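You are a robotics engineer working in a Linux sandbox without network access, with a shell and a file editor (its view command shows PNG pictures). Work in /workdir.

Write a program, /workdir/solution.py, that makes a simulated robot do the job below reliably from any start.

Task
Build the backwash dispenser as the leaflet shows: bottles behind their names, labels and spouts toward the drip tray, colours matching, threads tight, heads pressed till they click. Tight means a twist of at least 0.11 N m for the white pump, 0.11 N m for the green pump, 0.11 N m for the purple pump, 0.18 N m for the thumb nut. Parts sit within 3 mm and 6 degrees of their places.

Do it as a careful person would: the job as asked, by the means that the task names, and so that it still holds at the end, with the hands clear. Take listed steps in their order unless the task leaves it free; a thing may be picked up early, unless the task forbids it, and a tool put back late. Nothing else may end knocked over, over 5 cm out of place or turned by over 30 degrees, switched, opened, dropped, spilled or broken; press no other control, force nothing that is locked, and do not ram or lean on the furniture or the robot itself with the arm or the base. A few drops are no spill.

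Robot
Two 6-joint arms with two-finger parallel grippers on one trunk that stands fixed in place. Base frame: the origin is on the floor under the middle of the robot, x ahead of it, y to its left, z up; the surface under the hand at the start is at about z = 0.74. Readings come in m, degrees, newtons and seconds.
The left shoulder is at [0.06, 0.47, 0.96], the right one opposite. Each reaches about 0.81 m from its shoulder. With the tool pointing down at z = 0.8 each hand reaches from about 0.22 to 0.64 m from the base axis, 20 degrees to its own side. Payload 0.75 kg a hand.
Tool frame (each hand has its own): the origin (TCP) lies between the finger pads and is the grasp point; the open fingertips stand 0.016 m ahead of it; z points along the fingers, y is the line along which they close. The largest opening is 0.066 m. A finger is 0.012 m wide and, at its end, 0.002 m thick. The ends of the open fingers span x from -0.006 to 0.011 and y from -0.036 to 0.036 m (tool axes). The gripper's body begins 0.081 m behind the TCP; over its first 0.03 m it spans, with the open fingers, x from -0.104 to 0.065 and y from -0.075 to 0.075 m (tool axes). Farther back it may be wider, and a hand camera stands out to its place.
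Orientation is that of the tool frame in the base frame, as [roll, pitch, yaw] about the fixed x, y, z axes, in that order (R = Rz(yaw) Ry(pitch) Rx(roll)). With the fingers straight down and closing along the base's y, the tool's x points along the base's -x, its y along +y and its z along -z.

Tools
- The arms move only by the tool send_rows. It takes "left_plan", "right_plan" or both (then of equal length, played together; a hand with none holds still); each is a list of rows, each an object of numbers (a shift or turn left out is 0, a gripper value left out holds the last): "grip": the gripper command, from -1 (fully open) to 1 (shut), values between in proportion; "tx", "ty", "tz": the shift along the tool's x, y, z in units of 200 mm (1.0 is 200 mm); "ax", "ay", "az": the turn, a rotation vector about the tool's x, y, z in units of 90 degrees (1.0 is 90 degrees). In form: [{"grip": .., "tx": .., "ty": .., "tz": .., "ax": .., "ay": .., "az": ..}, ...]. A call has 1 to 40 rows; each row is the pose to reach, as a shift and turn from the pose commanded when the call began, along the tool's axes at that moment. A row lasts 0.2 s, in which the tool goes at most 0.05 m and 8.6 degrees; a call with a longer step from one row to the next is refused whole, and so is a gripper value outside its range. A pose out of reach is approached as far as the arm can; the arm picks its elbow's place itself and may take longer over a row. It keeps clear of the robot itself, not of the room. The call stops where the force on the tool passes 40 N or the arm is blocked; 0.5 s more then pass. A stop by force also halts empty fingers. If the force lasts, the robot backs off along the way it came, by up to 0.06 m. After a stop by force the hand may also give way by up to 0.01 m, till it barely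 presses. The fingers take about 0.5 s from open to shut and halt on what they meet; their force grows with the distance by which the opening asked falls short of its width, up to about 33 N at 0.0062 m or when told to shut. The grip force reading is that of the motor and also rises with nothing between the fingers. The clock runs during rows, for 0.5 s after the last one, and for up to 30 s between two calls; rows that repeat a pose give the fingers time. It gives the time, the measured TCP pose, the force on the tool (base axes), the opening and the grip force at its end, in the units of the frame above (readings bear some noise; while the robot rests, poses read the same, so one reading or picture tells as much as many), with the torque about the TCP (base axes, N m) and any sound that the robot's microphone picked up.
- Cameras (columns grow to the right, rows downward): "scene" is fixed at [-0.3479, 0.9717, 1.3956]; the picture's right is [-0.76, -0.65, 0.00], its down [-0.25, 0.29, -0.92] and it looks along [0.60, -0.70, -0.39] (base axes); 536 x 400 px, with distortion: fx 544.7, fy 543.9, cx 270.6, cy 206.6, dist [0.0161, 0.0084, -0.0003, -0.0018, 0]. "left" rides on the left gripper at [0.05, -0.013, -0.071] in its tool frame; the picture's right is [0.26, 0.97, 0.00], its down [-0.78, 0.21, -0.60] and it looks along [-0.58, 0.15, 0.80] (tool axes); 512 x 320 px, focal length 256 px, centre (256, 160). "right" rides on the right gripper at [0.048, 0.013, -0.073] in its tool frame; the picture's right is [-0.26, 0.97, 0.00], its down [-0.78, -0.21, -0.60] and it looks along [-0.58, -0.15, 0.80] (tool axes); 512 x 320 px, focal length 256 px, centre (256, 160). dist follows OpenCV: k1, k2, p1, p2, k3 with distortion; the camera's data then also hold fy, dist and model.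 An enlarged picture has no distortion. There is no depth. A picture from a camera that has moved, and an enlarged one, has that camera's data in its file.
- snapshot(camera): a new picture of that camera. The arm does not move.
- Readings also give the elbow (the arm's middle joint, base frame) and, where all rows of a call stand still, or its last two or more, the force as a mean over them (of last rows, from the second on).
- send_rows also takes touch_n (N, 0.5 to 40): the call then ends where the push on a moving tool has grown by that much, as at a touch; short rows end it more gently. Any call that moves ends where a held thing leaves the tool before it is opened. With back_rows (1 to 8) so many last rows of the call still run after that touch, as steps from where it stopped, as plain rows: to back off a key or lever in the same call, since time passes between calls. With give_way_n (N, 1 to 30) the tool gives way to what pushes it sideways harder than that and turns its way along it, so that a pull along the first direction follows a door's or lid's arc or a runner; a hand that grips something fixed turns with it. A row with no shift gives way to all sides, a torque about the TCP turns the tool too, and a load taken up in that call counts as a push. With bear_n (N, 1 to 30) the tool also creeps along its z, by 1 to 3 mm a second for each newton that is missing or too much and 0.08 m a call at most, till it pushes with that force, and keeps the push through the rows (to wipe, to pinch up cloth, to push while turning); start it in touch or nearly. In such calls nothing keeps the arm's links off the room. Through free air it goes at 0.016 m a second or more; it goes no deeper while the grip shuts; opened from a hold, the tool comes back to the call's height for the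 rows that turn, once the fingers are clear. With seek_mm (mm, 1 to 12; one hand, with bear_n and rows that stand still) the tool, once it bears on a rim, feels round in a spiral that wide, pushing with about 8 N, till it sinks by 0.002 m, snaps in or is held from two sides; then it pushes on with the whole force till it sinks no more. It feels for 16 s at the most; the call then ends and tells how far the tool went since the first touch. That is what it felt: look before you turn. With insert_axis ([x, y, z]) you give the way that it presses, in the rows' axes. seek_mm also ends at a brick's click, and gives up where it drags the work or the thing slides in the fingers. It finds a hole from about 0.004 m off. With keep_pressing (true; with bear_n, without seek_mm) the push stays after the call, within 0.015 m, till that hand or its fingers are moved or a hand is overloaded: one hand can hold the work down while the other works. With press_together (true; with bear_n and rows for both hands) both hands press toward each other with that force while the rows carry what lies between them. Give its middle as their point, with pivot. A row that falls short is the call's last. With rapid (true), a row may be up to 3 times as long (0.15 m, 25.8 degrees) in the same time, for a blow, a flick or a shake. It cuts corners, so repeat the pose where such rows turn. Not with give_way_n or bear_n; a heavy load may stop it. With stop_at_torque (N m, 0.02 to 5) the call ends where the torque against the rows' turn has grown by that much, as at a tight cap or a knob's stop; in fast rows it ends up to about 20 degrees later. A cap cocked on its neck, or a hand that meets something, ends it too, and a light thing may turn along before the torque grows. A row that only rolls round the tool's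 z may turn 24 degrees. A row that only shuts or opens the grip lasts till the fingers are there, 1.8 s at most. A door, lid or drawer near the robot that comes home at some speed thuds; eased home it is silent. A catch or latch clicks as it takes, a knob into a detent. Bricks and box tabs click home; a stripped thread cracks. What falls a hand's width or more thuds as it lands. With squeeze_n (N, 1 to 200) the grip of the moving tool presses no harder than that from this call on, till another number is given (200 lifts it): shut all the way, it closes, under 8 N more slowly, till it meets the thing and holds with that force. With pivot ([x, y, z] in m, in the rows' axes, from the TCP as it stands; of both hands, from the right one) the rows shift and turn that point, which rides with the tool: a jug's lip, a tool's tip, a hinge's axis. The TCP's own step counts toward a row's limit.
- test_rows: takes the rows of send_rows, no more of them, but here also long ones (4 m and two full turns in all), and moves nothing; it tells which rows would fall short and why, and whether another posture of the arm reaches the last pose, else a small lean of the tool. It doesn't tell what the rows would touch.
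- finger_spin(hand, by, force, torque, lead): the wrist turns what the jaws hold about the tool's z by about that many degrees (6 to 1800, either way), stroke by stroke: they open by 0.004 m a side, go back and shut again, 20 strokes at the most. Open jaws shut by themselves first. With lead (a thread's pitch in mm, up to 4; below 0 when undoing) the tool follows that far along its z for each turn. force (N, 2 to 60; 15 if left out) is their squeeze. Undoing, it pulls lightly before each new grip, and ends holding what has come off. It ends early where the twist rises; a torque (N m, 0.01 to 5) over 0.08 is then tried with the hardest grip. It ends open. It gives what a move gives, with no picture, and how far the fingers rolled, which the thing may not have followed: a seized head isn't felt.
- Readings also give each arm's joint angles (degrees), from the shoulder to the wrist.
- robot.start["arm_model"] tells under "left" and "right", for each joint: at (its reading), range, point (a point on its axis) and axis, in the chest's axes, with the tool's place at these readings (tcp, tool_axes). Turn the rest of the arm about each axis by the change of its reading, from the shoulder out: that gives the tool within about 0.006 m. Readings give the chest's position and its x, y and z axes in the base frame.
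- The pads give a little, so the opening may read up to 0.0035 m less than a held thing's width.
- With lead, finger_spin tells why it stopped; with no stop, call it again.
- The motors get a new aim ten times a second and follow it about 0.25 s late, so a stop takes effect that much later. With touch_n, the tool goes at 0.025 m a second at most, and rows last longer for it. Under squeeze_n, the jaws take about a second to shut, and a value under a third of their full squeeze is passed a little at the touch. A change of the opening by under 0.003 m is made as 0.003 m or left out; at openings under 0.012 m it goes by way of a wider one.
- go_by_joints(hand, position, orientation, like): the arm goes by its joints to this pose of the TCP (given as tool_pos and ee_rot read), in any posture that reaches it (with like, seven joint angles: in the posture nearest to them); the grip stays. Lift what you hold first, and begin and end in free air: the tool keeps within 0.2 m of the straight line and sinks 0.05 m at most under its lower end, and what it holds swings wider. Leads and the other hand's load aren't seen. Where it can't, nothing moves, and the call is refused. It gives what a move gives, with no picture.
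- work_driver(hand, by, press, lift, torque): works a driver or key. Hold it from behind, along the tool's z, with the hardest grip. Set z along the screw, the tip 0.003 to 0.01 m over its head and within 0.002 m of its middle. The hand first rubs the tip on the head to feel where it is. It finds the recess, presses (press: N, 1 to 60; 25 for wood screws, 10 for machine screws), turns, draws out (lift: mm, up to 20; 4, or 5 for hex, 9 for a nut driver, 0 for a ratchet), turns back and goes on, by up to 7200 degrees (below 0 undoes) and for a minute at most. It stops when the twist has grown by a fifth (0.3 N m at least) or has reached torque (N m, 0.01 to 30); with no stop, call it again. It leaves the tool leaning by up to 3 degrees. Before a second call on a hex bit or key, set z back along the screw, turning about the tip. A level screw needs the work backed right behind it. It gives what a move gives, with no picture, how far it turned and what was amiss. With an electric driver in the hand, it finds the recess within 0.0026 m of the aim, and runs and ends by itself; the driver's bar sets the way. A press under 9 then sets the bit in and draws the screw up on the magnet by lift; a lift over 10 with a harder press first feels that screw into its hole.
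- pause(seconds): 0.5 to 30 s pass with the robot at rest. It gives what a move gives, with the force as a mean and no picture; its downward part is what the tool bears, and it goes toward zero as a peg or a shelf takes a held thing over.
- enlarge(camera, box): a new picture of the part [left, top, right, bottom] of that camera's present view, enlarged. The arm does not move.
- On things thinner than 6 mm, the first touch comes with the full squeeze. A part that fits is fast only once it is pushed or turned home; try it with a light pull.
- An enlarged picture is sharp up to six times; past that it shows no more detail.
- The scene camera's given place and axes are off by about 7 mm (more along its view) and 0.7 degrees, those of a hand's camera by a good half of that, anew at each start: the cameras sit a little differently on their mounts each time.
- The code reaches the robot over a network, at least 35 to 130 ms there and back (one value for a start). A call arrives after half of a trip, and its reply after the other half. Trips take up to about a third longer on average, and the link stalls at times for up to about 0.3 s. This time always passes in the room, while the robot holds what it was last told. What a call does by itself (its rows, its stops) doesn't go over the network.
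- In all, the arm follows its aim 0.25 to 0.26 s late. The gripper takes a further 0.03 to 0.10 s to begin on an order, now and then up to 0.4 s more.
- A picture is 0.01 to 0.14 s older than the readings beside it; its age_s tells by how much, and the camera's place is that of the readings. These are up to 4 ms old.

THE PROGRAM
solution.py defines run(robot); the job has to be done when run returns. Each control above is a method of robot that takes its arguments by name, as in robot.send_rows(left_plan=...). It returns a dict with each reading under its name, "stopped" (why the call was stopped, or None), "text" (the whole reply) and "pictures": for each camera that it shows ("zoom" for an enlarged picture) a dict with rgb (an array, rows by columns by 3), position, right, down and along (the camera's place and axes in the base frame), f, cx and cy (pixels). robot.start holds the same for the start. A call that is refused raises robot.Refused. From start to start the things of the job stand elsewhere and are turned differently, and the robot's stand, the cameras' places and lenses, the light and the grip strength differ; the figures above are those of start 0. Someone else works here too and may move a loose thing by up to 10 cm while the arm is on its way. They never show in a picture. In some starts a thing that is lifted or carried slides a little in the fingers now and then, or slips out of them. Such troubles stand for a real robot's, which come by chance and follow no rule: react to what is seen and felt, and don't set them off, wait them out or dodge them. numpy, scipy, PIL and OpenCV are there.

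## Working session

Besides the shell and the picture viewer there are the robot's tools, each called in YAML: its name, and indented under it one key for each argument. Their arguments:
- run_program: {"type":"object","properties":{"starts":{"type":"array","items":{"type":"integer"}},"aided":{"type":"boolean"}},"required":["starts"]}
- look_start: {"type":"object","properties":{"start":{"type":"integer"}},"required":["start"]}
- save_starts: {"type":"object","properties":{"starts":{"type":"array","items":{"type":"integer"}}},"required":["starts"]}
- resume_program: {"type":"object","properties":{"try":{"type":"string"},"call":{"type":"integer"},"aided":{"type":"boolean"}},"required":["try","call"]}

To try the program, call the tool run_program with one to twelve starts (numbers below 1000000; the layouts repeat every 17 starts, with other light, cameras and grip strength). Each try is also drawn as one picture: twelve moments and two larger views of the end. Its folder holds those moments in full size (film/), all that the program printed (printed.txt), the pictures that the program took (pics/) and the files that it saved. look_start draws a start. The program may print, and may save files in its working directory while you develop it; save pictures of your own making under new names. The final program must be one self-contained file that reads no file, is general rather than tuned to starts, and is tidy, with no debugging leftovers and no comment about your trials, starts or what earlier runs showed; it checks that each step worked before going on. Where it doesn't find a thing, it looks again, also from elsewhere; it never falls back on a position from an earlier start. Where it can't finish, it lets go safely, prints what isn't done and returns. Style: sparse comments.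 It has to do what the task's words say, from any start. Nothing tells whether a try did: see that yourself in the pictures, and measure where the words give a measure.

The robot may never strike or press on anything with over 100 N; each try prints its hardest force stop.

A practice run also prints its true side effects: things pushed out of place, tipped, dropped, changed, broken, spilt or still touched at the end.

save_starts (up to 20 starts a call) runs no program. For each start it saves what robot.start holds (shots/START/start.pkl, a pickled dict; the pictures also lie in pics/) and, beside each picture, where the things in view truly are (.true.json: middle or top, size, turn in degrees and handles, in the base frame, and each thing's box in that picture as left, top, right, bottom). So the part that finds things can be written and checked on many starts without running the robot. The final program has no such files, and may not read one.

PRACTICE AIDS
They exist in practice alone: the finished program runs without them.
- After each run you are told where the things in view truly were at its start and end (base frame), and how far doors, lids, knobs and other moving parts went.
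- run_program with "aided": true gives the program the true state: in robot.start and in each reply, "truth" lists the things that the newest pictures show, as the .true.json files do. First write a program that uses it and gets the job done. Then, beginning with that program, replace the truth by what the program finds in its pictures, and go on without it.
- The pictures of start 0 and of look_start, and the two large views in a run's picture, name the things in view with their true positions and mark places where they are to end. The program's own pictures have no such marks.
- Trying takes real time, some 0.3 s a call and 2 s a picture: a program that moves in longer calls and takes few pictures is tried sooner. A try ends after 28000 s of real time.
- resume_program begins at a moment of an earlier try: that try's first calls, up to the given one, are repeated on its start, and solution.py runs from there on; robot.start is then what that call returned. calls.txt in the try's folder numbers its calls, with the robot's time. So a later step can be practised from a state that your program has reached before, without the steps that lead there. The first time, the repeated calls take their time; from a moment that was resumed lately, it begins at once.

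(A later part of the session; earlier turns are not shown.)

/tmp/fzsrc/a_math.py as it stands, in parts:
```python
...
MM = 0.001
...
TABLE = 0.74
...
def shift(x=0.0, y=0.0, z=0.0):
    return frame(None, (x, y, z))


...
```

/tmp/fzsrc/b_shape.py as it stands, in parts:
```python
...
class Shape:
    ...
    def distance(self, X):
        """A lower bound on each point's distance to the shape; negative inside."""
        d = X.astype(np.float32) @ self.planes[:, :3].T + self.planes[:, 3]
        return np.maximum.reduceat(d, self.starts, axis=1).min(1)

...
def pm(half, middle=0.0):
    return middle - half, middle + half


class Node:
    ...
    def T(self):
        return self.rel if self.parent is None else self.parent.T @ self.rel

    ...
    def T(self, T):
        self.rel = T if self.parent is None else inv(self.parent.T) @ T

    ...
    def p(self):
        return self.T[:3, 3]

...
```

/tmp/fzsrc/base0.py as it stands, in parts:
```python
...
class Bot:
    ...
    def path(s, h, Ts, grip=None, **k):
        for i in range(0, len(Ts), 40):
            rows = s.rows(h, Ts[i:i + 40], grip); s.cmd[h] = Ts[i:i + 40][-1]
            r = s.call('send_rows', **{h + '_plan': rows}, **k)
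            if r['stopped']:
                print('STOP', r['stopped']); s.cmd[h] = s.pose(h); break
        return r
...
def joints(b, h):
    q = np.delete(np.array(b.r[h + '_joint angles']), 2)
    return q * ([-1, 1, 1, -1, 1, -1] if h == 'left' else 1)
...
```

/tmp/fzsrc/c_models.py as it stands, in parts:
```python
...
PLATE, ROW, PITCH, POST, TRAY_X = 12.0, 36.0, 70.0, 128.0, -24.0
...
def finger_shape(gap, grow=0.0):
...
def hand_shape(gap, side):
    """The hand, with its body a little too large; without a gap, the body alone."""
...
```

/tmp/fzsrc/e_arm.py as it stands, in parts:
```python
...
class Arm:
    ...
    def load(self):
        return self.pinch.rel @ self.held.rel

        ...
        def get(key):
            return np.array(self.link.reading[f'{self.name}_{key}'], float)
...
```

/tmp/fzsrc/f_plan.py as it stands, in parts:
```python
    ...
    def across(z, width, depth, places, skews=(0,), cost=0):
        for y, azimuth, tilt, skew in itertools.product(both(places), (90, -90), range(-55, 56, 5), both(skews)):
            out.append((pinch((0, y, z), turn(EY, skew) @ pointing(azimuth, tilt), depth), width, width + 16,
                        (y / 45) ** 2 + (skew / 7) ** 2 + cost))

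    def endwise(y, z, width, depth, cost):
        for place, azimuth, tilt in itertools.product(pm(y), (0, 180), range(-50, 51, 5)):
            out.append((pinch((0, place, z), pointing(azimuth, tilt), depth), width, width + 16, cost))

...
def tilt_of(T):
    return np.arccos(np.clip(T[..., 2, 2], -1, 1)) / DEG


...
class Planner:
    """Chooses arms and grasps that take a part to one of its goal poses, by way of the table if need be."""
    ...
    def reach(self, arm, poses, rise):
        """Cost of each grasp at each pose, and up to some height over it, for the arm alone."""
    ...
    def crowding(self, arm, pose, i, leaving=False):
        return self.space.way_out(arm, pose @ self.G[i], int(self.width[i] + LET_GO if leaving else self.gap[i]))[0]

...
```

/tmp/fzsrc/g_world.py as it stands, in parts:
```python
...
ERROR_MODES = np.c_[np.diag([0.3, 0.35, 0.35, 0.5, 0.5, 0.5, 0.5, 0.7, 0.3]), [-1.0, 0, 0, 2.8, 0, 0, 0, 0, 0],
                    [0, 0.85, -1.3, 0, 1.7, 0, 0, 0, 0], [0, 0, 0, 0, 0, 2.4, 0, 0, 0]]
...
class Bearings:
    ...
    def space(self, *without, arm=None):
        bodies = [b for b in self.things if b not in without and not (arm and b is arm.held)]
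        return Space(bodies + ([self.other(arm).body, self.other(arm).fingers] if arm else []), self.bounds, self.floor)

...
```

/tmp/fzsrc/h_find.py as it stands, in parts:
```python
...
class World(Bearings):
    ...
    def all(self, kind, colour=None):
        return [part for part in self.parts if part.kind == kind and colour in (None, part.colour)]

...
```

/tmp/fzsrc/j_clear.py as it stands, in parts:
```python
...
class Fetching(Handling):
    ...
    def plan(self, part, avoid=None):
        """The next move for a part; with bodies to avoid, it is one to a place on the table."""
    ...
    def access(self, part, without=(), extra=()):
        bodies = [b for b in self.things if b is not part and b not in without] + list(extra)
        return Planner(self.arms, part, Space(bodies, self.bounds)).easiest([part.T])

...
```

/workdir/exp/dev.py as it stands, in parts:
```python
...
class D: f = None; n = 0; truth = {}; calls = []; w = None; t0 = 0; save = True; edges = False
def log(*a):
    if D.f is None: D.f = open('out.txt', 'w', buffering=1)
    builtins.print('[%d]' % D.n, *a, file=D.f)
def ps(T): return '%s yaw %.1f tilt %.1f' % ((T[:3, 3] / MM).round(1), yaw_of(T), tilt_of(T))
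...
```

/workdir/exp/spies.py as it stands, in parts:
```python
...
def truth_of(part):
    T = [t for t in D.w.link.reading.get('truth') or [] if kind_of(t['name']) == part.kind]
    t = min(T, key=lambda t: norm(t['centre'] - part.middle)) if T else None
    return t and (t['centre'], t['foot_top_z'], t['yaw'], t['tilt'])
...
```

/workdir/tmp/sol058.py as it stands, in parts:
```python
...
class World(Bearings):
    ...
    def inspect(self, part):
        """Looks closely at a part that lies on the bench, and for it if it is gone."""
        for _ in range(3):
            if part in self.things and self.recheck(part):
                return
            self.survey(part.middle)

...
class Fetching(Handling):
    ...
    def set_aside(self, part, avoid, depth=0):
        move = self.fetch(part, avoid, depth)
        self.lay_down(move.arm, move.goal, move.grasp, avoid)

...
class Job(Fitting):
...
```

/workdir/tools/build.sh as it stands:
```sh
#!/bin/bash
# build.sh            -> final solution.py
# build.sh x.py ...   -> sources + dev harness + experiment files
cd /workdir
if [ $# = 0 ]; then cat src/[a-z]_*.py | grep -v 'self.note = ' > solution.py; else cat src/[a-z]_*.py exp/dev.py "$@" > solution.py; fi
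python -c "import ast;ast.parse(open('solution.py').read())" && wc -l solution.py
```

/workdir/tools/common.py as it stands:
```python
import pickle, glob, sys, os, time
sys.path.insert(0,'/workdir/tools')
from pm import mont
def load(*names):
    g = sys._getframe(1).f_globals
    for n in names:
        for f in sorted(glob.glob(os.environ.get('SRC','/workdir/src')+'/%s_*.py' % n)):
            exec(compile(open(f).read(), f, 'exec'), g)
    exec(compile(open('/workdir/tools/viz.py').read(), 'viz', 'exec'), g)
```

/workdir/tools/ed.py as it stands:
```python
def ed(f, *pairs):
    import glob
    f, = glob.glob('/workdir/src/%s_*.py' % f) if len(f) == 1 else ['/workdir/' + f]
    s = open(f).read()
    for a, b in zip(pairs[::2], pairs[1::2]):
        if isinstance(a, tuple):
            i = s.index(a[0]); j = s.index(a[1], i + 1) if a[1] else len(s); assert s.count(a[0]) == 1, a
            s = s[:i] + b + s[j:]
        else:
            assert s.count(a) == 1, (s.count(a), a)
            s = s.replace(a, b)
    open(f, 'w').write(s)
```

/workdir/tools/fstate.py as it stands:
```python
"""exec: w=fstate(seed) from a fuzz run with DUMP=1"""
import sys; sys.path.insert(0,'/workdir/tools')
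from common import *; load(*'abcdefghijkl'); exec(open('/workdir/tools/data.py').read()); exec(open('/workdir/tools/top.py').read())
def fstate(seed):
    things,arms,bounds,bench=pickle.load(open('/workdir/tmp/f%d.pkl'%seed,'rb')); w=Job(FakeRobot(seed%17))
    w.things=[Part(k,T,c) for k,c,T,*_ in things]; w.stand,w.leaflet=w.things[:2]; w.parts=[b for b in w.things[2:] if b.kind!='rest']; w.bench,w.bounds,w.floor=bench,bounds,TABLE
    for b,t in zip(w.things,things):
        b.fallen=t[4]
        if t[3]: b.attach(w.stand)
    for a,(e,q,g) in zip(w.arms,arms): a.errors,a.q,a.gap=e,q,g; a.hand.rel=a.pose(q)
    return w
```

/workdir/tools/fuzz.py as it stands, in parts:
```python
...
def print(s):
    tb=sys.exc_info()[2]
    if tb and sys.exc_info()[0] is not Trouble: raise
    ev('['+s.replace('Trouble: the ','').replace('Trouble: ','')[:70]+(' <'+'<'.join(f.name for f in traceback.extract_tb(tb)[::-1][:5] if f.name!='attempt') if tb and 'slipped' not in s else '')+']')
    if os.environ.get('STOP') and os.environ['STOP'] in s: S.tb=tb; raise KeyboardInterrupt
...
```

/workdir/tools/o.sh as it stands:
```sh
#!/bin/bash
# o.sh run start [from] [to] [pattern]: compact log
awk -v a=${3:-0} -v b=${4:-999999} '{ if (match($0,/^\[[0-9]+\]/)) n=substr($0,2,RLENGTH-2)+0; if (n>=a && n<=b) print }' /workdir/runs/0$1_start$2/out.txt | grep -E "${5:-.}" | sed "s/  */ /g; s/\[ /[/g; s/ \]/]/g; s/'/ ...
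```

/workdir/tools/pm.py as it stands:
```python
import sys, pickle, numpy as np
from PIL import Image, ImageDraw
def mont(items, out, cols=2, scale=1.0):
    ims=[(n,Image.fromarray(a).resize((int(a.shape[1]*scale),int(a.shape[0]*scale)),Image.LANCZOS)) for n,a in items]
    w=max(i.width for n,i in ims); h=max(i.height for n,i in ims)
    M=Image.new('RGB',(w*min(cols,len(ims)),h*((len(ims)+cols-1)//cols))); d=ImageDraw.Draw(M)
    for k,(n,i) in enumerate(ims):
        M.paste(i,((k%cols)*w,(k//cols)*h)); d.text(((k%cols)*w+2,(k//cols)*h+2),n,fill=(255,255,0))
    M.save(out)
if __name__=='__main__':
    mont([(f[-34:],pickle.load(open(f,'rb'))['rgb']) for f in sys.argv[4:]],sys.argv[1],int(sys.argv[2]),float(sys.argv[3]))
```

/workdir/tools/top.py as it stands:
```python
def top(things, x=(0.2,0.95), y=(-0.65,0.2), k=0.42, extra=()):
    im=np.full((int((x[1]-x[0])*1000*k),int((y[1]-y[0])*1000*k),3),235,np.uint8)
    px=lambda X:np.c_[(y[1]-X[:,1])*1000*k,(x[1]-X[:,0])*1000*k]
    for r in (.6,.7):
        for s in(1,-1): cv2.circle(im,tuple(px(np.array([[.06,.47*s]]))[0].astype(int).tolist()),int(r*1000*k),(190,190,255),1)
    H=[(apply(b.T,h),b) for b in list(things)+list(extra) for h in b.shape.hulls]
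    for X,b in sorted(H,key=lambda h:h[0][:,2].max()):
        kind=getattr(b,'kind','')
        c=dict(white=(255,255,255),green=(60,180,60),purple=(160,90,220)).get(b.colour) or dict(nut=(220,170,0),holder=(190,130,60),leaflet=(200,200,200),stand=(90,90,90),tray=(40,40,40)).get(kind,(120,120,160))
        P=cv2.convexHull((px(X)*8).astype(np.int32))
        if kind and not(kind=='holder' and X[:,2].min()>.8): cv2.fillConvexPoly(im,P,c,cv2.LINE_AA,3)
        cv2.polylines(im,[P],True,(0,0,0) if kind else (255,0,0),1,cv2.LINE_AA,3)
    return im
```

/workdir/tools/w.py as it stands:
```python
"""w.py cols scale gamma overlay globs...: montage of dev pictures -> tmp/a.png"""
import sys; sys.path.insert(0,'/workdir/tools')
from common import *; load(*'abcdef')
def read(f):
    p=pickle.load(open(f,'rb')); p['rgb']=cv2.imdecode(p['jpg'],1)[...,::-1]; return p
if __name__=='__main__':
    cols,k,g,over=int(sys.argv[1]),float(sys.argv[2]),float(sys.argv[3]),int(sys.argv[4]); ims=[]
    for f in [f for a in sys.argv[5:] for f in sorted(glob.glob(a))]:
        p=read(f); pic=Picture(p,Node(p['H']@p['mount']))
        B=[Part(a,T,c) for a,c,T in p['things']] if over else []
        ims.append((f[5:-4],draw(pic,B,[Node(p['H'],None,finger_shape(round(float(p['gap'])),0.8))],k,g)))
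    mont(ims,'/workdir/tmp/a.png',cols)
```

View /workdir/tmp/a.png

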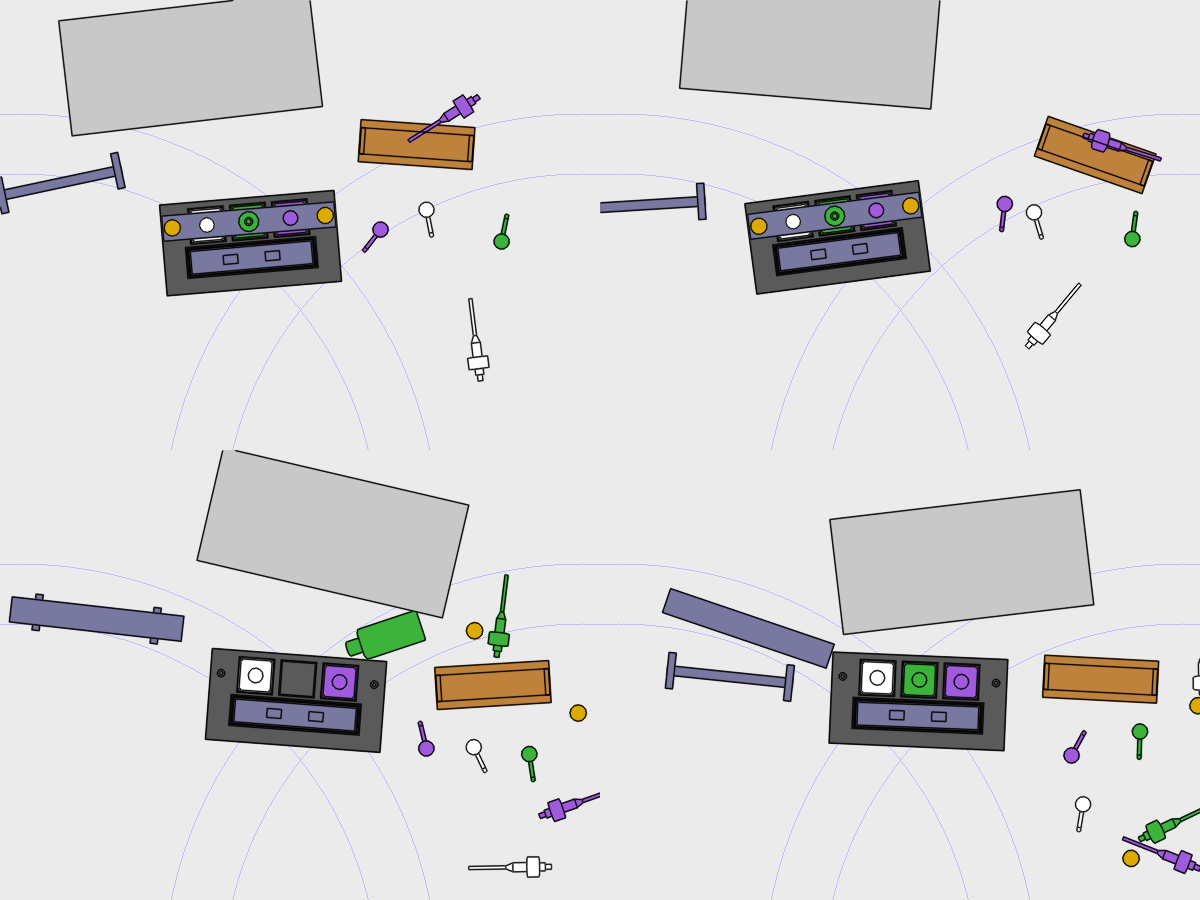

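```bash
cd /workdir; export OMP_NUM_THREADS=1 OPENBLAS_NUM_THREADS=1
cat > tmp/m74.py <<'E'
exec(open('/workdir/tools/fstate.py').read())
w=fstate(1015); p,=w.all('pump','purple'); a=w.arms[1]; h,=w.all('holder')
pl=Planner(w.arms,p,w.space(p,h)); print(p.p, tilt_of(p.T))
for m in (-2.5,-2,-1.5,-1,-.5,0,1,2,2.5):
    a.errors=ERROR_MODES[:,10]*m
    r=pl.reach(a,[p.T],.04)[0]+pl.cost; r0=pl.reach(a,[p.T],0)[0]+pl.cost; i=r0.argmin()
    print(m,'access %.1f'%w.access(p,[h])[0],np.isfinite(r).sum(),np.isfinite(r0).sum(),'%.1f'%r0[i],pl.width[i],a.joints(p.T@pl.G[i]).round(),a.joints(shift(z=.04)@p.T@pl.G[i]).round())
    H=p.T@pl.G
    for wd in np.unique(pl.width):
        k=np.where(pl.width==wd)[0]; j=k[r0[k].argmin()]
        if m in(-1.5,0): print('    ',wd,np.isfinite(r0[k]).sum(),r0[j].round(1),r[k].min().round(1),a.joints(H[j]).round(),(180-tilt_of(H[j])).round(),(pl.G[j][:3,3]/MM).round(),pl.crowding(a,p.T,j))
E
python3 tmp/m74.py
```

```text
[ 0.77 -0.26  0.75] 87.03759882717736
-2.5 access inf 0 0 inf 33.4 [  28.  106.    8. -129.  107.  112.] [  28.  104.    8. -129.  105.  110.]
-2 access inf 0 0 inf 33.4 [  28.  106.    9. -129.  106.  112.] [  28.  103.    9. -129.  104.  110.]
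-1.5 access inf 0 0 inf 33.4 [  28.  105.    9. -129.  105.  112.] [  28.  103.    9. -129.  104.  110.]
     5.4 0 inf inf [  33.  106.    9. -127.  109.  109.] 130.0 [  5.   0. -62.] inf
     15.0 0 inf inf [  30.  106.    9. -128.  107.  111.] 130.0 [  5.   0. -25.] inf
     19.4 0 inf inf [ 16.  78.   9.  -3.  94. 164.] 3.0 [-24.  -4.  10.] inf
     33.4 0 inf inf [  28.  105.    9. -129.  105.  112.] 130.0 [2. 0. 3.] inf
-1 access inf 0 0 inf 33.4 [  28.  105.   10. -129.  104.  112.] [  28.  102.   10. -129.  103.  110.]
-0.5 access 10.4 1 1 8.5 19.4 [ 10.  67.  53.  84.  18. -98.] [ 10.  62.  56.  75.  19. -89.]
0 access 10.4 2 2 8.4 19.4 [ 11.  67.  50.  56.  19. -70.] [ 11.  62.  52.  50.  20. -63.]
     5.4 0 inf inf [  33.  105.   11. -127.  107.  109.] 130.0 [  5.   0. -62.] inf
     15.0 0 inf inf [  30.  104.   11. -128.  104.  111.] 130.0 [  5.   0. -25.] inf
     19.4 2 8.4 8.4 [ 11.  67.  50.  56.  19. -70.] 54.0 [-17. -18.  10.] 1.9867666596263147
     33.4 0 inf inf [  28.  104.   11. -129.  103.  112.] 130.0 [2. 0. 3.] inf
1 access 9.5 4 4 7.8 19.4 [ 11.  67.  48.  38.  21. 128.] [ 11.  62.  49.  34.  24. 133.]
2 access 9.4 9 9 7.6 19.4 [ 11.  66.  49.  38.  19. 128.] [ 11.  61.  51.  34.  22. 133.]
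2.5 access 9.4 13 13 7.6 19.4 [ 11.  65.  50.  38.  19. 128.] [ 11.  61.  51.  34.  21. 133.]
```

```bash
cd /workdir; export OMP_NUM_THREADS=1 OPENBLAS_NUM_THREADS=1
python3 - <<'E'
import pickle
s=pickle.load(open('/workdir/shots/335/start.pkl','rb'))
m=s['arm_model']['right']
print({k:(v if k!='joints' else [(j.get('name'),j['at'],j['range']) for j in v]) for k,v in m.items() if k=='joints'} or list(m))
print(s['chest position'])
E
cat > tmp/m75.py <<'E'
exec(open('/workdir/tools/fstate.py').read())
w=fstate(1015); p,=w.all('pump','purple'); a=w.arms[1]; h,=w.all('holder')
pl=Planner(w.arms,p,w.space(p,h)); H=p.T@pl.G; np.set_printoptions(precision=1,linewidth=200)
lean = 180 - tilt_of(H)
corners = np.array([(-97, 0, -84), (67, 0, -79), (0, 77, -73), (0, -77, -73)]) * MM
ok = (lean < 95) & (np.abs(H[..., 2, 1]) < 0.75) & ((H[..., 2, :3] @ corners.T).min(-1) + H[..., 2, 3] > TABLE)
ok &= H[..., 2, 3] + 0.0156 * H[..., 2, 2] - np.abs(H[..., 2, 1]) * pl.gap * MM / 2 > TABLE
for m in (-2.5,-1.5,0,1.5):
    a.errors=ERROR_MODES[:,10]*m; Q=a.joints(H)
    for wd in np.unique(pl.width):
        k=np.where((pl.width==wd)&ok&(Q[:,2]>25))[0]
        for j in k[np.argsort(Q[k,1])[:1]]: print(m,wd,Q[j],lean[j].round(),H[j,2,1].round(2))
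E
python3 tmp/m75.py; grep -h "errors" runs/05[27]*/out.txt | head -3 | cut -c1-200; ls runs/*/state*.pkl | wc -l
```

```text
['at', 'range', 'point', 'axis', 'slides', 'tcp', 'tool_axes']
[0.0001, 0.0, 0.96]
-2.5 5.4 [24.1 70.2 39.2 -9.2 33.7 89.8] 41.0 0.63
-2.5 15.0 [ 19.5  75.1  29.3 -16.3  37.7  91.9] 43.0 0.63
-2.5 19.4 [ 10.5  68.6  50.7  84.1  21.5 -97.8] 59.0 -0.05
-1.5 5.4 [24.1 69.3 40.5 -9.2 32.  89.8] 41.0 0.63
-1.5 15.0 [ 19.5  74.2  30.6 -16.3  36.   91.9] 43.0 0.63
-1.5 19.4 [ 10.5  67.8  52.   84.1  19.8 -97.8] 59.0 -0.05
0 5.4 [24.1 68.  42.5 -9.2 29.5 89.8] 41.0 0.63
0 15.0 [ 19.5  73.   32.6 -16.3  33.5  91.9] 43.0 0.63
0 19.4 [ 10.5  66.5  53.9  84.1  17.2 -97.8] 59.0 -0.05
1.5 5.4 [24.1 66.8 44.4 -9.2 26.9 89.8] 41.0 0.63
1.5 15.0 [ 19.5  71.7  34.5 -16.3  30.9  91.9] 43.0 0.63
1.5 19.4 [ 10.5  65.2  55.9  84.1  14.7 -97.8] 59.0 -0.05
2235
```

```bash
cd /workdir; export OMP_NUM_THREADS=1 OPENBLAS_NUM_THREADS=1
python3 - <<'E'
import pickle,glob,numpy as np,sys
s=pickle.load(open('/workdir/shots/335/start.pkl','rb'))
print(s['arm_model']['right']['range'])
sys.path.insert(0,'tools')
from common import *; load(*'abcdefghijkl')
E=[]
for d in sorted(glob.glob('runs/0[345]*')):
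    f=sorted(glob.glob(d+'/state*.pkl'))
    if f:
        try:
            S=pickle.load(open(f[0],'rb')); E+=[v['errors'] for _,_,v in S['arms']]
            if int(d.split('start')[1])%17==12:
                print(d,np.round(E[-1],1),[np.round(t[2][:3,3],3) for t in S['things'] if t[0]=='pump' and t[1]=='purple'] if 'things' in S else list(S))
        except Exception as e: print(d,e)
E=np.array(E); print(len(E),E.mean(0).round(2),E.std(0).round(2),E.min(0).round(1),E.max(0).round(1))
E
```

```text
[[-175.0, 175.0], [-104.0, 70.0], [0.0, 0.0], [2.0, 178.0], [-175.0, 175.0], [-105.0, 126.0], [-175.0, 175.0]]
runs/032_start97 'int' object is not iterable
runs/033_start114 'int' object is not iterable
runs/034_start131 'int' object is not iterable
runs/037_start148 'int' object is not iterable
runs/042_start165 'int' object is not iterable
runs/044_start182 'int' object is not iterable
runs/048_start199 'int' object is not iterable
288 [ 0.19  0.12 -0.12 -0.28 -0.09 -0.84 -0.03 -0.09  0.04] [0.77 0.33 0.43 2.35 1.18 2.4  0.15 0.13 0.12] [-1.8 -0.7 -1.  -4.6 -2.5 -6.  -0.5 -0.4 -0.3] [1.7 0.8 1.  5.2 2.7 5.1 0.3 0.3 0.4]
```

```bash
cd /workdir; export OMP_NUM_THREADS=1 OPENBLAS_NUM_THREADS=1
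cat > tmp/ed72.py <<'E'
from ed import ed
ed('e','(shoulder < 67) &','(shoulder < 69) &',
'''    excess = [(shoulder - 55) / 7, (62 - elbow) / 14, (elbow - 130) / 12, (abs(roll) - 140) / 16,
              (30 - bend) / 9,''','''    excess = [(shoulder - 55) / 7, (shoulder - 67) / 0.7, (62 - elbow) / 14, (elbow - 130) / 12,
              (abs(roll) - 140) / 16, (30 - bend) / 9,''',
'(Q < (90, 69, 152,','(Q < (90, 69.5, 152,')
ed('f','''        across(5.8, 42, 13, (0, 35, 52), cost=1)
''','''        across(5.8, 42, 13, (0, 35, 52), cost=1)
        endwise(PITCH / 2, 5.8, WEB, 13, 9, 35)
''','''    def endwise(y, z, width, depth, cost):
        for place, azimuth, tilt in itertools.product(pm(y), (0, 180), range(-50, 51, 5)):
''','''    def endwise(y, z, width, depth, cost, most=50):
        for place, azimuth, tilt in itertools.product(pm(y), (0, 180), range(-most, most + 1, 5)):
''','''MAKESHIFT = 2 ''','''WEB = 47        # mm between fingers that hold the bar by two of its holes
MAKESHIFT = 2 ''','''        return (hand_shape(int(gap), 1).distance(X).min() > 0.8 * MM
                and finger_shape(round(width + 4)).distance(X).min() > 0.5 * MM)
''','''        return width == WEB or (hand_shape(int(gap), 1).distance(X).min() > 0.8 * MM
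                                and finger_shape(round(width + 4)).distance(X).min() > 0.5 * MM)
''')
E
PYTHONPATH=tools python3 tmp/ed72.py
python3 - <<'E'
exec(open('/workdir/tools/fstate.py').read())
w=fstate(1023); b,=w.all('bar'); print(w.access(b)[0]); m=w.plan(b); print(m and (m.cost,m.width,180-tilt_of(b.T@m.grasp),m.goal[:3,3],m.then and m.then.width))
w=fstate(1015); p,=w.all('pump','purple'); h,=w.all('holder')
for m in (-2.5,-1.5,0): w.arms[1].errors=ERROR_MODES[:,10]*m; print(w.access(p,[h])[0])
E
cat exp/bardrop.py exp/swap.py exp/full.py; cat exp/spies.py | head -60
```

```text
10.514988312038575
(np.float64(16.32243186834206), np.int64(47), np.float64(25.000000000000057), array([0.38, 0.02, 0.74]), np.int64(42))
16.193769467227693
11.737261403333811
10.353914486437834
D.most = 5; D.drops = ['bar']
def send(arm, poses, gap=None, **o):
    if D.dropping is not arm: return _send(arm, poses, gap, **o)
    D.dropping = None; k = max(1, int(len(poses) * D.rng.uniform(0.45, 1)))
    _send(arm, poses[:k]); log('PRINT DROP', arm.held, ps(arm.held.T), ps(D.w.place(arm.held))); _send(arm, poses[k:k + 3] or poses[-1:], min(arm.gap + 12, WIDEST)); _send(arm, [arm.command], 0)
    raise Trouble(f'the {arm.held} slipped out')
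Arm.send = send
_agenda = Job.agenda
def agenda(w):
    for step in _agenda(w):
        if 'nut' in step[0]: return
        yield step
Job.agenda = agenda
# practice only: wrong labels after exploring (mode = start % 3); stops before the bar
_agenda = Job.agenda
def agenda(w):
    for step in _agenda(w):
        if 'drawing' in step[0]: return
        if 'tray' in step[0] and START() % 3:
            B = sorted(w.all('bottle'), key=lambda b: norm(b.p - w.stand.p))
            for b in B: w.seek_label(b)
            a, b = B[:2] if START() % 3 == 1 else B[1:]
            a.colour, b.colour = b.colour, a.colour
            if START() % 2: a.T = a.T @ turn(EZ, 90)
            log('PRINT SWAP', a, b, START() % 2)
        yield step
Job.agenda = agenda
spy(World, 'faces_shown', lambda r, w, wide, b: (b, bool(b.parent), r))
spy(World, 'view_face', lambda r, w, b, face: (b, face, bool(r)))
import builtins
def print(*a):
    log('PRINT', *a)
    if sys.exc_info()[0] and not issubclass(sys.exc_info()[0], Trouble): log(traceback.format_exc())
    if sys.exc_info()[0]:
        log(' < '.join(f.name for f in traceback.extract_tb(sys.exc_info()[2])[::-1] if f.name != 'g'))
        D.troubles += 1
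        if D.troubles > D.most: raise SystemExit('too many troubles')
D.troubles, D.most = 0, 7
_persist = Job.persist
def persist(self, step, *a):
    name = getattr(step, '__name__', '')
    r = _persist(self, step, *a)
    log('STEP', name, a if a and isinstance(a[0], Part) else '', r, a and isinstance(a[0], Part) and truth_of(a[0]), 'clock', self.link.reading['clock'], 'real %.0f' % (time.time() - D.t0)); checkpoint(self)
    return r
Job.persist = persist
@guarded
def run(robot):
    D.w = Job(robot); D.w.build()
spy(Handling, 'track', lambda r, w, arm, part, *a: (bool(r), part, '%.2f %.0f' % w.note[:2], tw(w.note[2]), tw(w.note[3])))
spy(Handling, 'measure', lambda r, w, arm, *a: ('%.2f %.0f' % (r, w.note[0]), tw(w.note[1]), 'sd', tw(w.note[2]), 'gap %.1f' % arm.gap, arm.force))
spy(Handling, 'find_stand', lambda r, w, arm: (arm, '%.2f' % w.note[0], tw(w.note[1]), ps(w.stand.T)))
spy(Handling, 'take', lambda r, w, p, m: (r, p, 'gap %.1f of %.1f' % (m.arm.gap, m.width), tw(twist(inv(p.T @ m.grasp) @ m.arm.hand.T))))
spy(Fetching, 'plan', lambda m, w, p, *a: m and '==== %s %s cost %.1f %s grasp %s lean %.0f/%.0f q %s %s' % (p, m.arm, m.cost, 'relay' if m.then else 'direct', ps(m.grasp), 180 - tilt_of(p.T @ m.grasp), 180 - tilt_of(m.goal @ m.grasp), m.arm.joints(p.T @ m.grasp).round(), m.arm.joints(m.goal @ m.grasp).round()))
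spy(World, 'discover', lambda r, w, arm, wide: (arm, wide.n, w.missing()))
spy(World, 'recheck', lambda r, w, part, *a: (r, part, part in w.rough, ps(part.T)))
spy(Fetching, 'drag', lambda r, w, h, goal: (ps(h.T), ps(goal)))
def true_off(part):
    """truth of the part in the true stand's axes"""
    T = [t for t in D.truth.values() if kind_of(t['name']) == part.kind and part.colour in (None, colour_of(t['name'])) and t['n'] > D.n - 5]
    if not T or 'dispenser stand' not in D.truth: return ''
    t = min(T, key=lambda t: norm(t['centre'] - part.middle)); S = D.truth['dispenser stand']
    P = frame(D.w.stand.T, (*S['centre'][:2], TABLE)) @ inv(D.w.stand.T) @ part.T
    return 'err %s tilt %s' % (((apply(P, part.shape.middle) - t['centre']) / MM).round(1), t['tilt'])
spy(Job, 'sight', lambda f, w, arm, part, seat, *a: '%s sc %.2f F %s %s' % (w.off(part, seat.T), f, arm.force, true_off(part)))
_edge = Arm.edge
def edge(self, T, scale, point):
    r = _edge(self, T, scale, point); m = -self.miss(getattr(self, 'final', T), point)
    D.edges and log('   e', (m / margins(1, 1)).round(1), self.taut[:3].round(1), self.force)
    return r
Arm.edge = edge
_sink = Arm.sink
def sink(self, T, *a, **k):
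    self.final = T; r = _sink(self, T, *a, **k); del self.final; log('sink', r, (-self.miss(T, a[1]) / margins(1, 1)).round(1), self.force); return r
Arm.sink = sink
spy(Arm, 'wiggle', lambda r, a, T, point, *b, **k: ((-a.miss(T, point) / margins(1, 1)).round(1), a.force))
def START(): return int(os.getcwd().split("start")[-1]) if "start" in os.getcwd() else 0
def truth_of(part):
    T = [t for t in D.w.link.reading.get('truth') or [] if kind_of(t['name']) == part.kind]
    t = min(T, key=lambda t: norm(t['centre'] - part.middle)) if T else None
    return t and (t['centre'], t['foot_top_z'], t['yaw'], t['tilt'])
spy(Handling, 'find_hand', lambda f, w, arm, *a, **k: (tw(w.note), ' '.join('%s %.2f/%.0f' % (b.kind, f.score(b), s) for b, s in f.seen.items() if s > 8)))
spy(Job, 'wrench', lambda r, w, p: (p, r[0], 'lean %.0f' % (180 - tilt_of(r[1])), r[2], r[0].joints(shift(*p.p) @ r[1]).round(), r[0].joints(shift(*p.p) @ turn(EZ, -r[2]) @ r[1]).round()))
_swing = Job.swing
def swing(w, arm, H, axis, start, end, *a, **k):
    r = _swing(w, arm, H, axis, start, end, *a, **k)
    if end < start: log('stroke', end, k.get('stop_at_torque'), bool(r), 'tz %.2f went %.0f' % (arm.torque[2], yaw_of(arm.hand.T @ inv(H))), (apply(inv(w.stand.T), axis) / MM).round(1), arm.gap)
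    return r
Job.swing = swing
spy(Job, 'examine', lambda r, w, p: (r, p))
spy(Handling, 'haul', lambda r, w, arm, T, *a: (tw(arm.miss(T, (0, 0, 0))), arm.force, arm.gap))
```

```bash
cd /workdir; cat > exp/web.py <<'E'
# practice only: picks the bar by its holes, with growing lean
D.most = 6
_usable = usable_grasps; D.lean = None
def usable_grasps(kind):
    U = _usable(kind)
    if kind != 'bar' or D.lean is None: return U
    k = (U[1] == WEB); G, wd, gap, cost = [c[k] for c in U]
    return [G, wd, gap, cost + np.abs(180 - tilt_of(G) - D.lean)]
def move_bar(w, lean):
    bar, = w.all('bar'); D.lean = lean; w.rough.add(bar)
    w.set_aside(bar, ())
    w.inspect(bar); log('PRINT moved', lean, ps(bar.T), truth_of(bar))
def agenda(w):
    yield 'finding', w.explore
    for lean in (None, 15, 25, 35): yield 'bar', lambda lean=lean: move_bar(w, lean)
Job.agenda = agenda
E
tools/build.sh exp/spies.py exp/full.py exp/web.py
```

```text
3104 solution.py
```

run_program:
  starts: [332,333,334]
  aided: true

```text
start 332: the program ran to its end; ended at 903 s after 548 calls; force stops 0; side effects: none; picture: runs/060_start332/film.png
truly, at the start (base frame, m): shampoo refill bottle middle [0.483, 0.363, 0.802], turned -84.0 degrees; conditioner refill bottle middle [0.483, 0.546, 0.802], turned -23.0 degrees; toner refill bottle middle [0.48, 0.273, 0.802], turned -72.0 degrees; locking bar middle [0.614, 0.373, 0.758], turned -92.0 degrees; drip tray middle [0.367, -0.073, 0.749], turned -92.0 degrees; drip grid middle [0.377, 0.164, 0.755], turned -104.0 degrees; white pump middle [0.412, -0.337, 0.755], turned 114.0 degrees; white pump head middle [0.475, -0.251, 0.749], turned -77.0 degrees; green pump middle [0.294, -0.184, 0.749], turned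 -144.0 degrees; green pump head middle [0.475, -0.337, 0.749], turned 168.0 degrees; purple pump middle [0.63, -0.149, 0.759], turned 85.0 degrees; purple pump head middle [0.507, -0.153, 0.749], turned 84.0 degrees; thumb nut middle [0.372, -0.38, 0.748], turned 178.0 degrees; thumb nut middle [0.314, -0.406, 0.748], turned 28.0 degrees; pump holder middle [0.591, -0.251, 0.796], turned -92.0 degrees; dispenser stand middle [0.546, 0.051, 0.804], turned -92.0 degrees
truly, at the end (base frame, m): shampoo refill bottle middle [0.483, 0.363, 0.802], turned -84.0 degrees; conditioner refill bottle middle [0.483, 0.546, 0.802], turned -23.0 degrees; toner refill bottle middle [0.48, 0.273, 0.802], turned -72.0 degrees; locking bar middle [0.366, 0.501, 0.744], turned -93.0 degrees; drip tray middle [0.367, -0.073, 0.749], turned -92.0 degrees; drip grid middle [0.377, 0.164, 0.755], turned -104.0 degrees; white pump middle [0.412, -0.337, 0.755], turned 114.0 degrees; white pump head middle [0.475, -0.251, 0.749], turned -77.0 degrees; green pump middle [0.294, -0.184, 0.749], turned -144.0 degrees; green pump head middle [0.475, -0.337, 0.749], turned 168.0 degrees; purple pump middle [0.63, -0.149, 0.759], turned 85.0 degrees; purple pump head middle [0.507, -0.153, 0.749], turned 84.0 degrees; thumb nut middle [0.372, -0.38, 0.748], turned 178.0 degrees; thumb nut middle [0.314, -0.406, 0.748], turned 28.0 degrees; bar rest middle [0.613, 0.373, 0.747], turned -92.0 degrees; dispenser stand middle [0.546, 0.051, 0.804], turned -92.0 degrees
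SystemExit: too many troubles

start 333: the program ran to its end; ended at 882 s after 556 calls; force stops 0; side effects: none; picture: runs/060_start333/film.png
truly, at the start (base frame, m): shampoo refill bottle middle [0.442, 0.318, 0.802], turned -94.0 degrees; conditioner refill bottle middle [0.351, 0.458, 0.802], turned -113.0 degrees; toner refill bottle middle [0.456, 0.237, 0.802], turned -107.0 degrees; locking bar middle [0.579, 0.402, 0.758], turned -98.0 degrees; drip tray middle [0.376, -0.091, 0.749], turned -88.0 degrees; drip grid middle [0.347, 0.221, 0.755], turned -97.0 degrees; white pump middle [0.418, -0.053, 0.76], turned -30.0 degrees; white pump head middle [0.518, -0.235, 0.749], turned -94.0 degrees; green pump middle [0.308, -0.247, 0.755], turned 94.0 degrees; green pump head middle [0.507, -0.338, 0.749], turned 18.0 degrees; purple pump middle [0.708, -0.241, 0.752], turned -57.0 degrees; purple pump head middle [0.494, -0.148, 0.749], turned -93.0 degrees; thumb nut middle [0.43, -0.435, 0.748], turned 90.0 degrees; thumb nut middle [0.429, -0.322, 0.748], turned 100.0 degrees; pump holder middle [0.619, -0.24, 0.796], turned -81.0 degrees; dispenser stand middle [0.545, 0.046, 0.804], turned -88.0 degrees
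truly, at the end (base frame, m): shampoo refill bottle middle [0.442, 0.318, 0.802], turned -94.0 degrees; conditioner refill bottle middle [0.351, 0.458, 0.802], turned -113.0 degrees; toner refill bottle middle [0.456, 0.237, 0.802], turned -107.0 degrees; locking bar middle [0.443, 0.492, 0.744], turned -116.0 degrees; drip tray middle [0.376, -0.091, 0.749], turned -88.0 degrees; drip grid middle [0.347, 0.221, 0.755], turned -97.0 degrees; white pump middle [0.418, -0.053, 0.76], turned -30.0 degrees; white pump head middle [0.518, -0.235, 0.749], turned -94.0 degrees; green pump middle [0.308, -0.247, 0.755], turned 94.0 degrees; green pump head middle [0.507, -0.338, 0.749], turned 18.0 degrees; purple pump middle [0.708, -0.241, 0.752], turned -57.0 degrees; purple pump head middle [0.494, -0.148, 0.749], turned -93.0 degrees; thumb nut middle [0.43, -0.435, 0.748], turned 90.0 degrees; thumb nut middle [0.429, -0.322, 0.748], turned 100.0 degrees; bar rest middle [0.58, 0.402, 0.747], turned -98.0 degrees
SystemExit: too many troubles

start 334: the program ran to its end; ended at 365 s after 229 calls; force stops 0; side effects: none; picture: runs/060_start334/film.png
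truly, at the start (base frame, m): shampoo refill bottle middle [0.462, 0.26, 0.802], turned -79.0 degrees; conditioner refill bottle middle [0.384, 0.343, 0.802], turned 122.0 degrees; toner refill bottle middle [0.509, 0.144, 0.802], turned 150.0 degrees; locking bar middle [0.6, 0.298, 0.758], turned -84.0 degrees; drip tray middle [0.427, -0.162, 0.749], turned -76.0 degrees; drip grid middle [0.386, 0.142, 0.755], turned 84.0 degrees; white pump middle [0.748, -0.466, 0.752], turned -116.0 degrees; white pump head middle [0.454, -0.32, 0.749], turned -85.0 degrees; green pump middle [0.348, -0.365, 0.749], turned 137.0 degrees; green pump head middle [0.533, -0.414, 0.749], turned 79.0 degrees; purple pump middle [0.407, -0.483, 0.759], turned 141.0 degrees; purple pump head middle [0.56, -0.334, 0.749], turned 165.0 degrees; thumb nut middle [0.435, -0.491, 0.748], turned 36.0 degrees; thumb nut middle [0.35, -0.178, 0.748], turned -112.0 degrees; dispenser stand middle [0.572, -0.075, 0.804], turned -87.0 degrees
truly, at the end (base frame, m): shampoo refill bottle middle [0.462, 0.26, 0.802], turned -79.0 degrees; conditioner refill bottle middle [0.384, 0.343, 0.802], turned 122.0 degrees; toner refill bottle middle [0.509, 0.144, 0.802], turned 150.0 degrees; locking bar middle [0.6, 0.298, 0.758], turned -84.0 degrees; drip tray middle [0.427, -0.162, 0.749], turned -76.0 degrees; drip grid middle [0.386, 0.142, 0.755], turned 84.0 degrees; white pump middle [0.748, -0.466, 0.752], turned -116.0 degrees; white pump head middle [0.454, -0.32, 0.749], turned -85.0 degrees; green pump middle [0.348, -0.365, 0.749], turned 137.0 degrees; green pump head middle [0.533, -0.414, 0.749], turned 79.0 degrees; purple pump middle [0.407, -0.483, 0.759], turned 141.0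 degrees; purple pump head middle [0.56, -0.334, 0.749], turned 165.0 degrees; thumb nut middle [0.435, -0.491, 0.748], turned 36.0 degrees; bar rest middle [0.6, 0.298, 0.747], turned -84.0 degrees; leaflet middle [0.807, 0.048, 0.873], turned -96.0 degrees
SystemExit: too many troubles
```

```bash
cd /workdir; for s in 332 333 334; do echo == $s; W=190 tools/o.sh 60 $s 0 99999 "PRINT|Error|take|plan|<" | head -16; done
```

```text
== 332
[122] plan ==== bar left cost 11.2 relay grasp [0. -3.5 18.8] yaw 90.0 tilt 180.0 lean 0/0 q [-11. 57. 54. 2. 70. 85.] [4. 22. 128. 2. 31. 100.]
[130] take (True, bar, gap 41.3 of 42.0, [0.47 0.02 1.28] mm [0.26 0.31 0.18] deg)
[141] PRINT moved None [378.2 499.4 740.] yaw -2.6 tilt 0.0 ([0.376, 0.5, 0.744], [0.74, 0.748], -93.0, 0)
[141] STEP <lambda> True () clock 240.9 real 205
[144] plan ==== bar left cost 36.8 relay grasp [6.7 -35. 17.5] yaw 180.0 tilt 165.0 lean 15/15 q [-2. 29. 115. 3. 51. 4.] [-2. 25. 123. 3. 47. 4.]
[153] take (False, bar, gap 65.9 of 47.0, [1.28 -0.11 -55.53] mm [-0.07 0.09 0.06] deg)
[156] plan ==== bar left cost 36.9 relay grasp [6.7 -35. 17.5] yaw 180.0 tilt 165.0 lean 15/15 q [-2. 29. 115. 3. 51. 4.] [-2. 25. 123. 3. 47. 4.]
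[165] take (False, bar, gap 65.9 of 47.0, [1.03 -0.82 -55.82] mm [0.1 -0.19 -0.32] deg)
[168] plan ==== bar left cost 36.9 relay grasp [6.7 -35. 17.5] yaw 180.0 tilt 165.0 lean 15/15 q [-2. 29. 115. 3. 51. 4.] [-2. 25. 123. 3. 47. 4.]
[177] take (False, bar, gap 65.9 of 47.0, [1.24 0.34 -55.09] mm [-0.07 0.04 0.27] deg)
[180] plan ==== bar left cost 36.9 relay grasp [6.7 -35. 17.5] yaw 180.0 tilt 165.0 lean 15/15 q [-2. 29. 115. 3. 51. 4.] [-2. 25. 123. 3. 47. 4.]
[189] take (False, bar, gap 65.9 of 47.0, [1.04 0.12 -54.89] mm [-0.08 0.02 0.26] deg)
[192] plan ==== bar left cost 36.9 relay grasp [6.7 -35. 17.5] yaw 180.0 tilt 165.0 lean 15/15 q [-3. 29. 115. 3. 51. 4.] [-2. 25. 123. 3. 47. 4.]
[201] take (False, bar, gap 65.9 of 47.0, [0.74 0.59 -54.56] mm [0.16 0.25 -0.28] deg)
[201] PRINT Trouble: the bar cannot be picked up.
[201] fetch < set_aside < move_bar < <lambda> < attempt
== 333
[129] plan ==== bar left cost 8.5 relay grasp [0. 3.5 18.8] yaw -90.0 tilt 180.0 lean 0/0 q [-7. 46. 74. -1. 59. 92.] [3. 29. 113. -1. 37. 122.]
[137] take (True, bar, gap 41.3 of 42.0, [0.4 0.03 -0.29] mm [0.17 -0.41 -0.17] deg)
[148] PRINT moved None [446.5 490.4 740.] yaw 152.0 tilt 0.0 ([0.449, 0.487, 0.744], [0.74, 0.748], -118.0, 0)
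[148] STEP <lambda> True () clock 223.3 real 194
[151] plan ==== bar left cost 36.3 relay grasp [-6.7 -35. 17.5] yaw -0.0 tilt 165.0 lean 15/15 q [3. 39. 95. 8. 59. 27.] [3. 39. 94. 8. 59. 27.]
[160] take (False, bar, gap 65.9 of 47.0, [0.34 0.62 -54.2] mm [0.37 0.05 -0.02] deg)
[163] plan ==== bar left cost 36.3 relay grasp [-6.7 -35. 17.5] yaw -0.0 tilt 165.0 lean 15/15 q [3. 39. 95. 8. 59. 27.] [3. 39. 94. 8. 59. 27.]
[172] take (False, bar, gap 65.9 of 47.0, [0.43 -0.31 -54.86] mm [0.12 0.13 0.2] deg)
[174] plan ==== bar left cost 36.3 relay grasp [-6.7 -35. 17.5] yaw -0.0 tilt 165.0 lean 15/15 q [3. 39. 94. 8. 59. 27.] [3. 39. 94. 8. 59. 27.]
[183] take (False, bar, gap 65.9 of 47.0, [0.03 1.06 -55.89] mm [-0.17 0.12 -0.39] deg)
[186] plan ==== bar left cost 36.3 relay grasp [-6.7 -35. 17.5] yaw -0.0 tilt 165.0 lean 15/15 q [3. 39. 94. 8. 59. 27.] [3. 39. 94. 8. 59. 27.]
[195] take (False, bar, gap 65.9 of 47.0, [1.17 0.67 -55.28] mm [0.02 0.13 -0.41] deg)
[198] plan ==== bar left cost 36.3 relay grasp [-6.7 -35. 17.5] yaw -0.0 tilt 165.0 lean 15/15 q [3. 39. 95. 8. 59. 27.] [3. 39. 94. 8. 59. 27.]
[207] take (False, bar, gap 65.9 of 47.0, [0.7 1.66 -57.15] mm [0.17 0.03 -0.23] deg)
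[207] PRINT Trouble: the bar cannot be picked up.
[207] fetch < set_aside < move_bar < <lambda> < attempt
== 334
[137] plan None
[139] plan None
[142] plan None
[145] plan None
[148] plan None
[148] PRINT Trouble: the bar cannot be picked up.
[148] fetch < set_aside < move_bar < <lambda> < attempt
[151] plan None
[153] plan None
[156] plan None
[159] plan None
[162] plan None
[162] PRINT Trouble: the bar cannot be picked up.
[162] fetch < set_aside < move_bar < <lambda> < attempt
[165] plan None
[167] plan None
```

```bash
cd /workdir; W=190 tools/o.sh 60 332 145 153 "." | head -24;  W=190 tools/o.sh 60 333 154 160 "." | head -14; python3 tools/w.py 2 1 1.2 1 'runs/060_start332/p0014[6-9]w.pkl'
```

```text
[146] track (True, bar, 0.99 95, [-0.39 -0. -0.] mm [0.03 0.01 0.23] deg, [0. -0. -0.12] mm [0.09 -0.02 0.02] deg)
[148] track (True, bar, 0.98 79, [-0.31 0.11 0.01] mm [0.02 0.01 -0.13] deg, [-0.02 -0. 0.46] mm [0.05 -0.03 0.01] deg)
[153] take (False, bar, gap 65.9 of 47.0, [1.28 -0.11 -55.53] mm [-0.07 0.09 0.06] deg)
[155] track (True, bar, 0.93 67, [-0.71 -0.26 -0.] mm [-0. -0.01 -0.] deg, [0.01 -0. -0.17] mm [0.01 -0.03 0.] deg)
[160] take (False, bar, gap 65.9 of 47.0, [0.34 0.62 -54.2] mm [0.37 0.05 -0.02] deg)
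```

View /workdir/tmp/a.png

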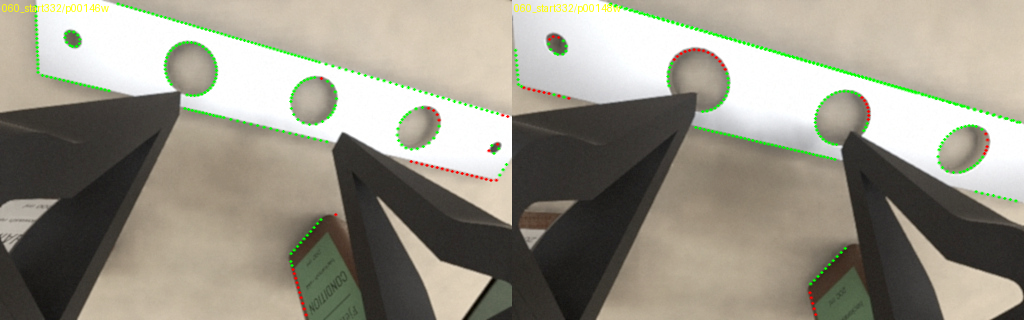

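```bash
cd /workdir; cat tools/c.py | head -20; python3 tools/c.py 60 332 148 153 2>&1 | cut -c1-220; python3 tools/c.py 60 333 156 160 2>&1 | cut -c1-220
```

```text
"""c.py run start from to: the calls"""
import pickle,numpy as np,sys
np.set_printoptions(precision=1,suppress=True,linewidth=200)
r,s,a,b=sys.argv[1:5]
L=pickle.load(open('/workdir/runs/0%s_start%s/log.pkl'%(r,s),'rb'))['calls']
for c in L:
    if int(a)<=c['n']<=int(b) and c['cmd']:
        for k,v in c['cmd'].items(): print(c['n'],k[0],*['%s=%s'%(x[-4:],y) for x,y in c['opt'].items()],'q',c['q'][k].round().astype(int),'c-q',v[-1]-c['q'][k],np.array(c[k+'_tool_pos'])*1000,c[k+'_contact_force'],'g%.1f'%(c[k+'_finger_gap']*1000),(c['stopped'] or '')[15:70],c.get('heard') or '')
149 l plan=7 q [ -2  29 115   3  51   4] c-q [-0.  -0.1  0.8  0.4 -0.7 -0.2] [381.5 465.  757. ] [1.6, -0.1, 1.2] g63.2  
150 l plan=1 ze_n=200 q [ -2  29 115   3  51   4] c-q [-0.1 -0.1  0.6 -0.1 -0.5  0.2] [381.  466.5 756.6] [1.4, -1.1, 4.9] g42.1  
151 l plan=1 ze_n=200 q [ -2  29 115   3  51   4] c-q [ 0.2 -0.1  0.5  0.1 -0.4  0.2] [381.  464.5 756.6] [0.8, -1.7, 3.8] g62.8  
152 l plan=9 q [ -2  23 111   3  61   4] c-q [ 0.1 -1.4 -0.1  0.1 -0.5 -0.2] [394.3 465.2 810.3] [-1.0, -0.7, -2.9] g63.2  
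153 l plan=1 ze_n=200 q [ -2  23 111   3  61   4] c-q [ 0.1 -1.4  0.  -0.  -0.5  0. ] [394.2 465.3 810.9] [-1.2, -0.1, -2.0] g65.9  
156 l plan=7 q [ 3 39 95  8 59 27] c-q [ 0.3  0.1  0.4  0.1 -0.4 -0.5] [470.9 514.7 756.8] [0.1, -1.1, 1.1] g63.2  
157 l plan=1 ze_n=200 q [ 3 39 95  8 59 27] c-q [ 0.3 -0.   0.6  0.1 -0.6 -0.3] [470.9 515.  756.7] [-0.4, -0.7, 1.8] g42.1  
158 l plan=1 ze_n=200 q [ 3 39 95  8 58 27] c-q [ 0.1 -0.1  0.5  0.  -0.3 -0.3] [470.9 516.2 756. ] [0.5, 0.0, 1.8] g63.2  
159 l plan=9 q [ 2 35 90  7 68 28] c-q [-0.5 -1.7  0.1 -0.1 -0.5  0.2] [483.2 510.1 808.3] [0.6, 0.8, -2.8] g63.2  
160 l plan=1 ze_n=200 q [ 2 35 90  7 68 28] c-q [-0.3 -1.5  0.1  0.2 -0.5 -0. ] [483.2 509.2 808.6] [-0.6, 0.5, -3.0] g65.9  
```

```bash
cd /workdir; sed -i 's/^WEB = 47        #/WEB = 44        #/' src/f_plan.py; tools/build.sh exp/spies.py exp/full.py exp/web.py
```

```text
3104 solution.py
```

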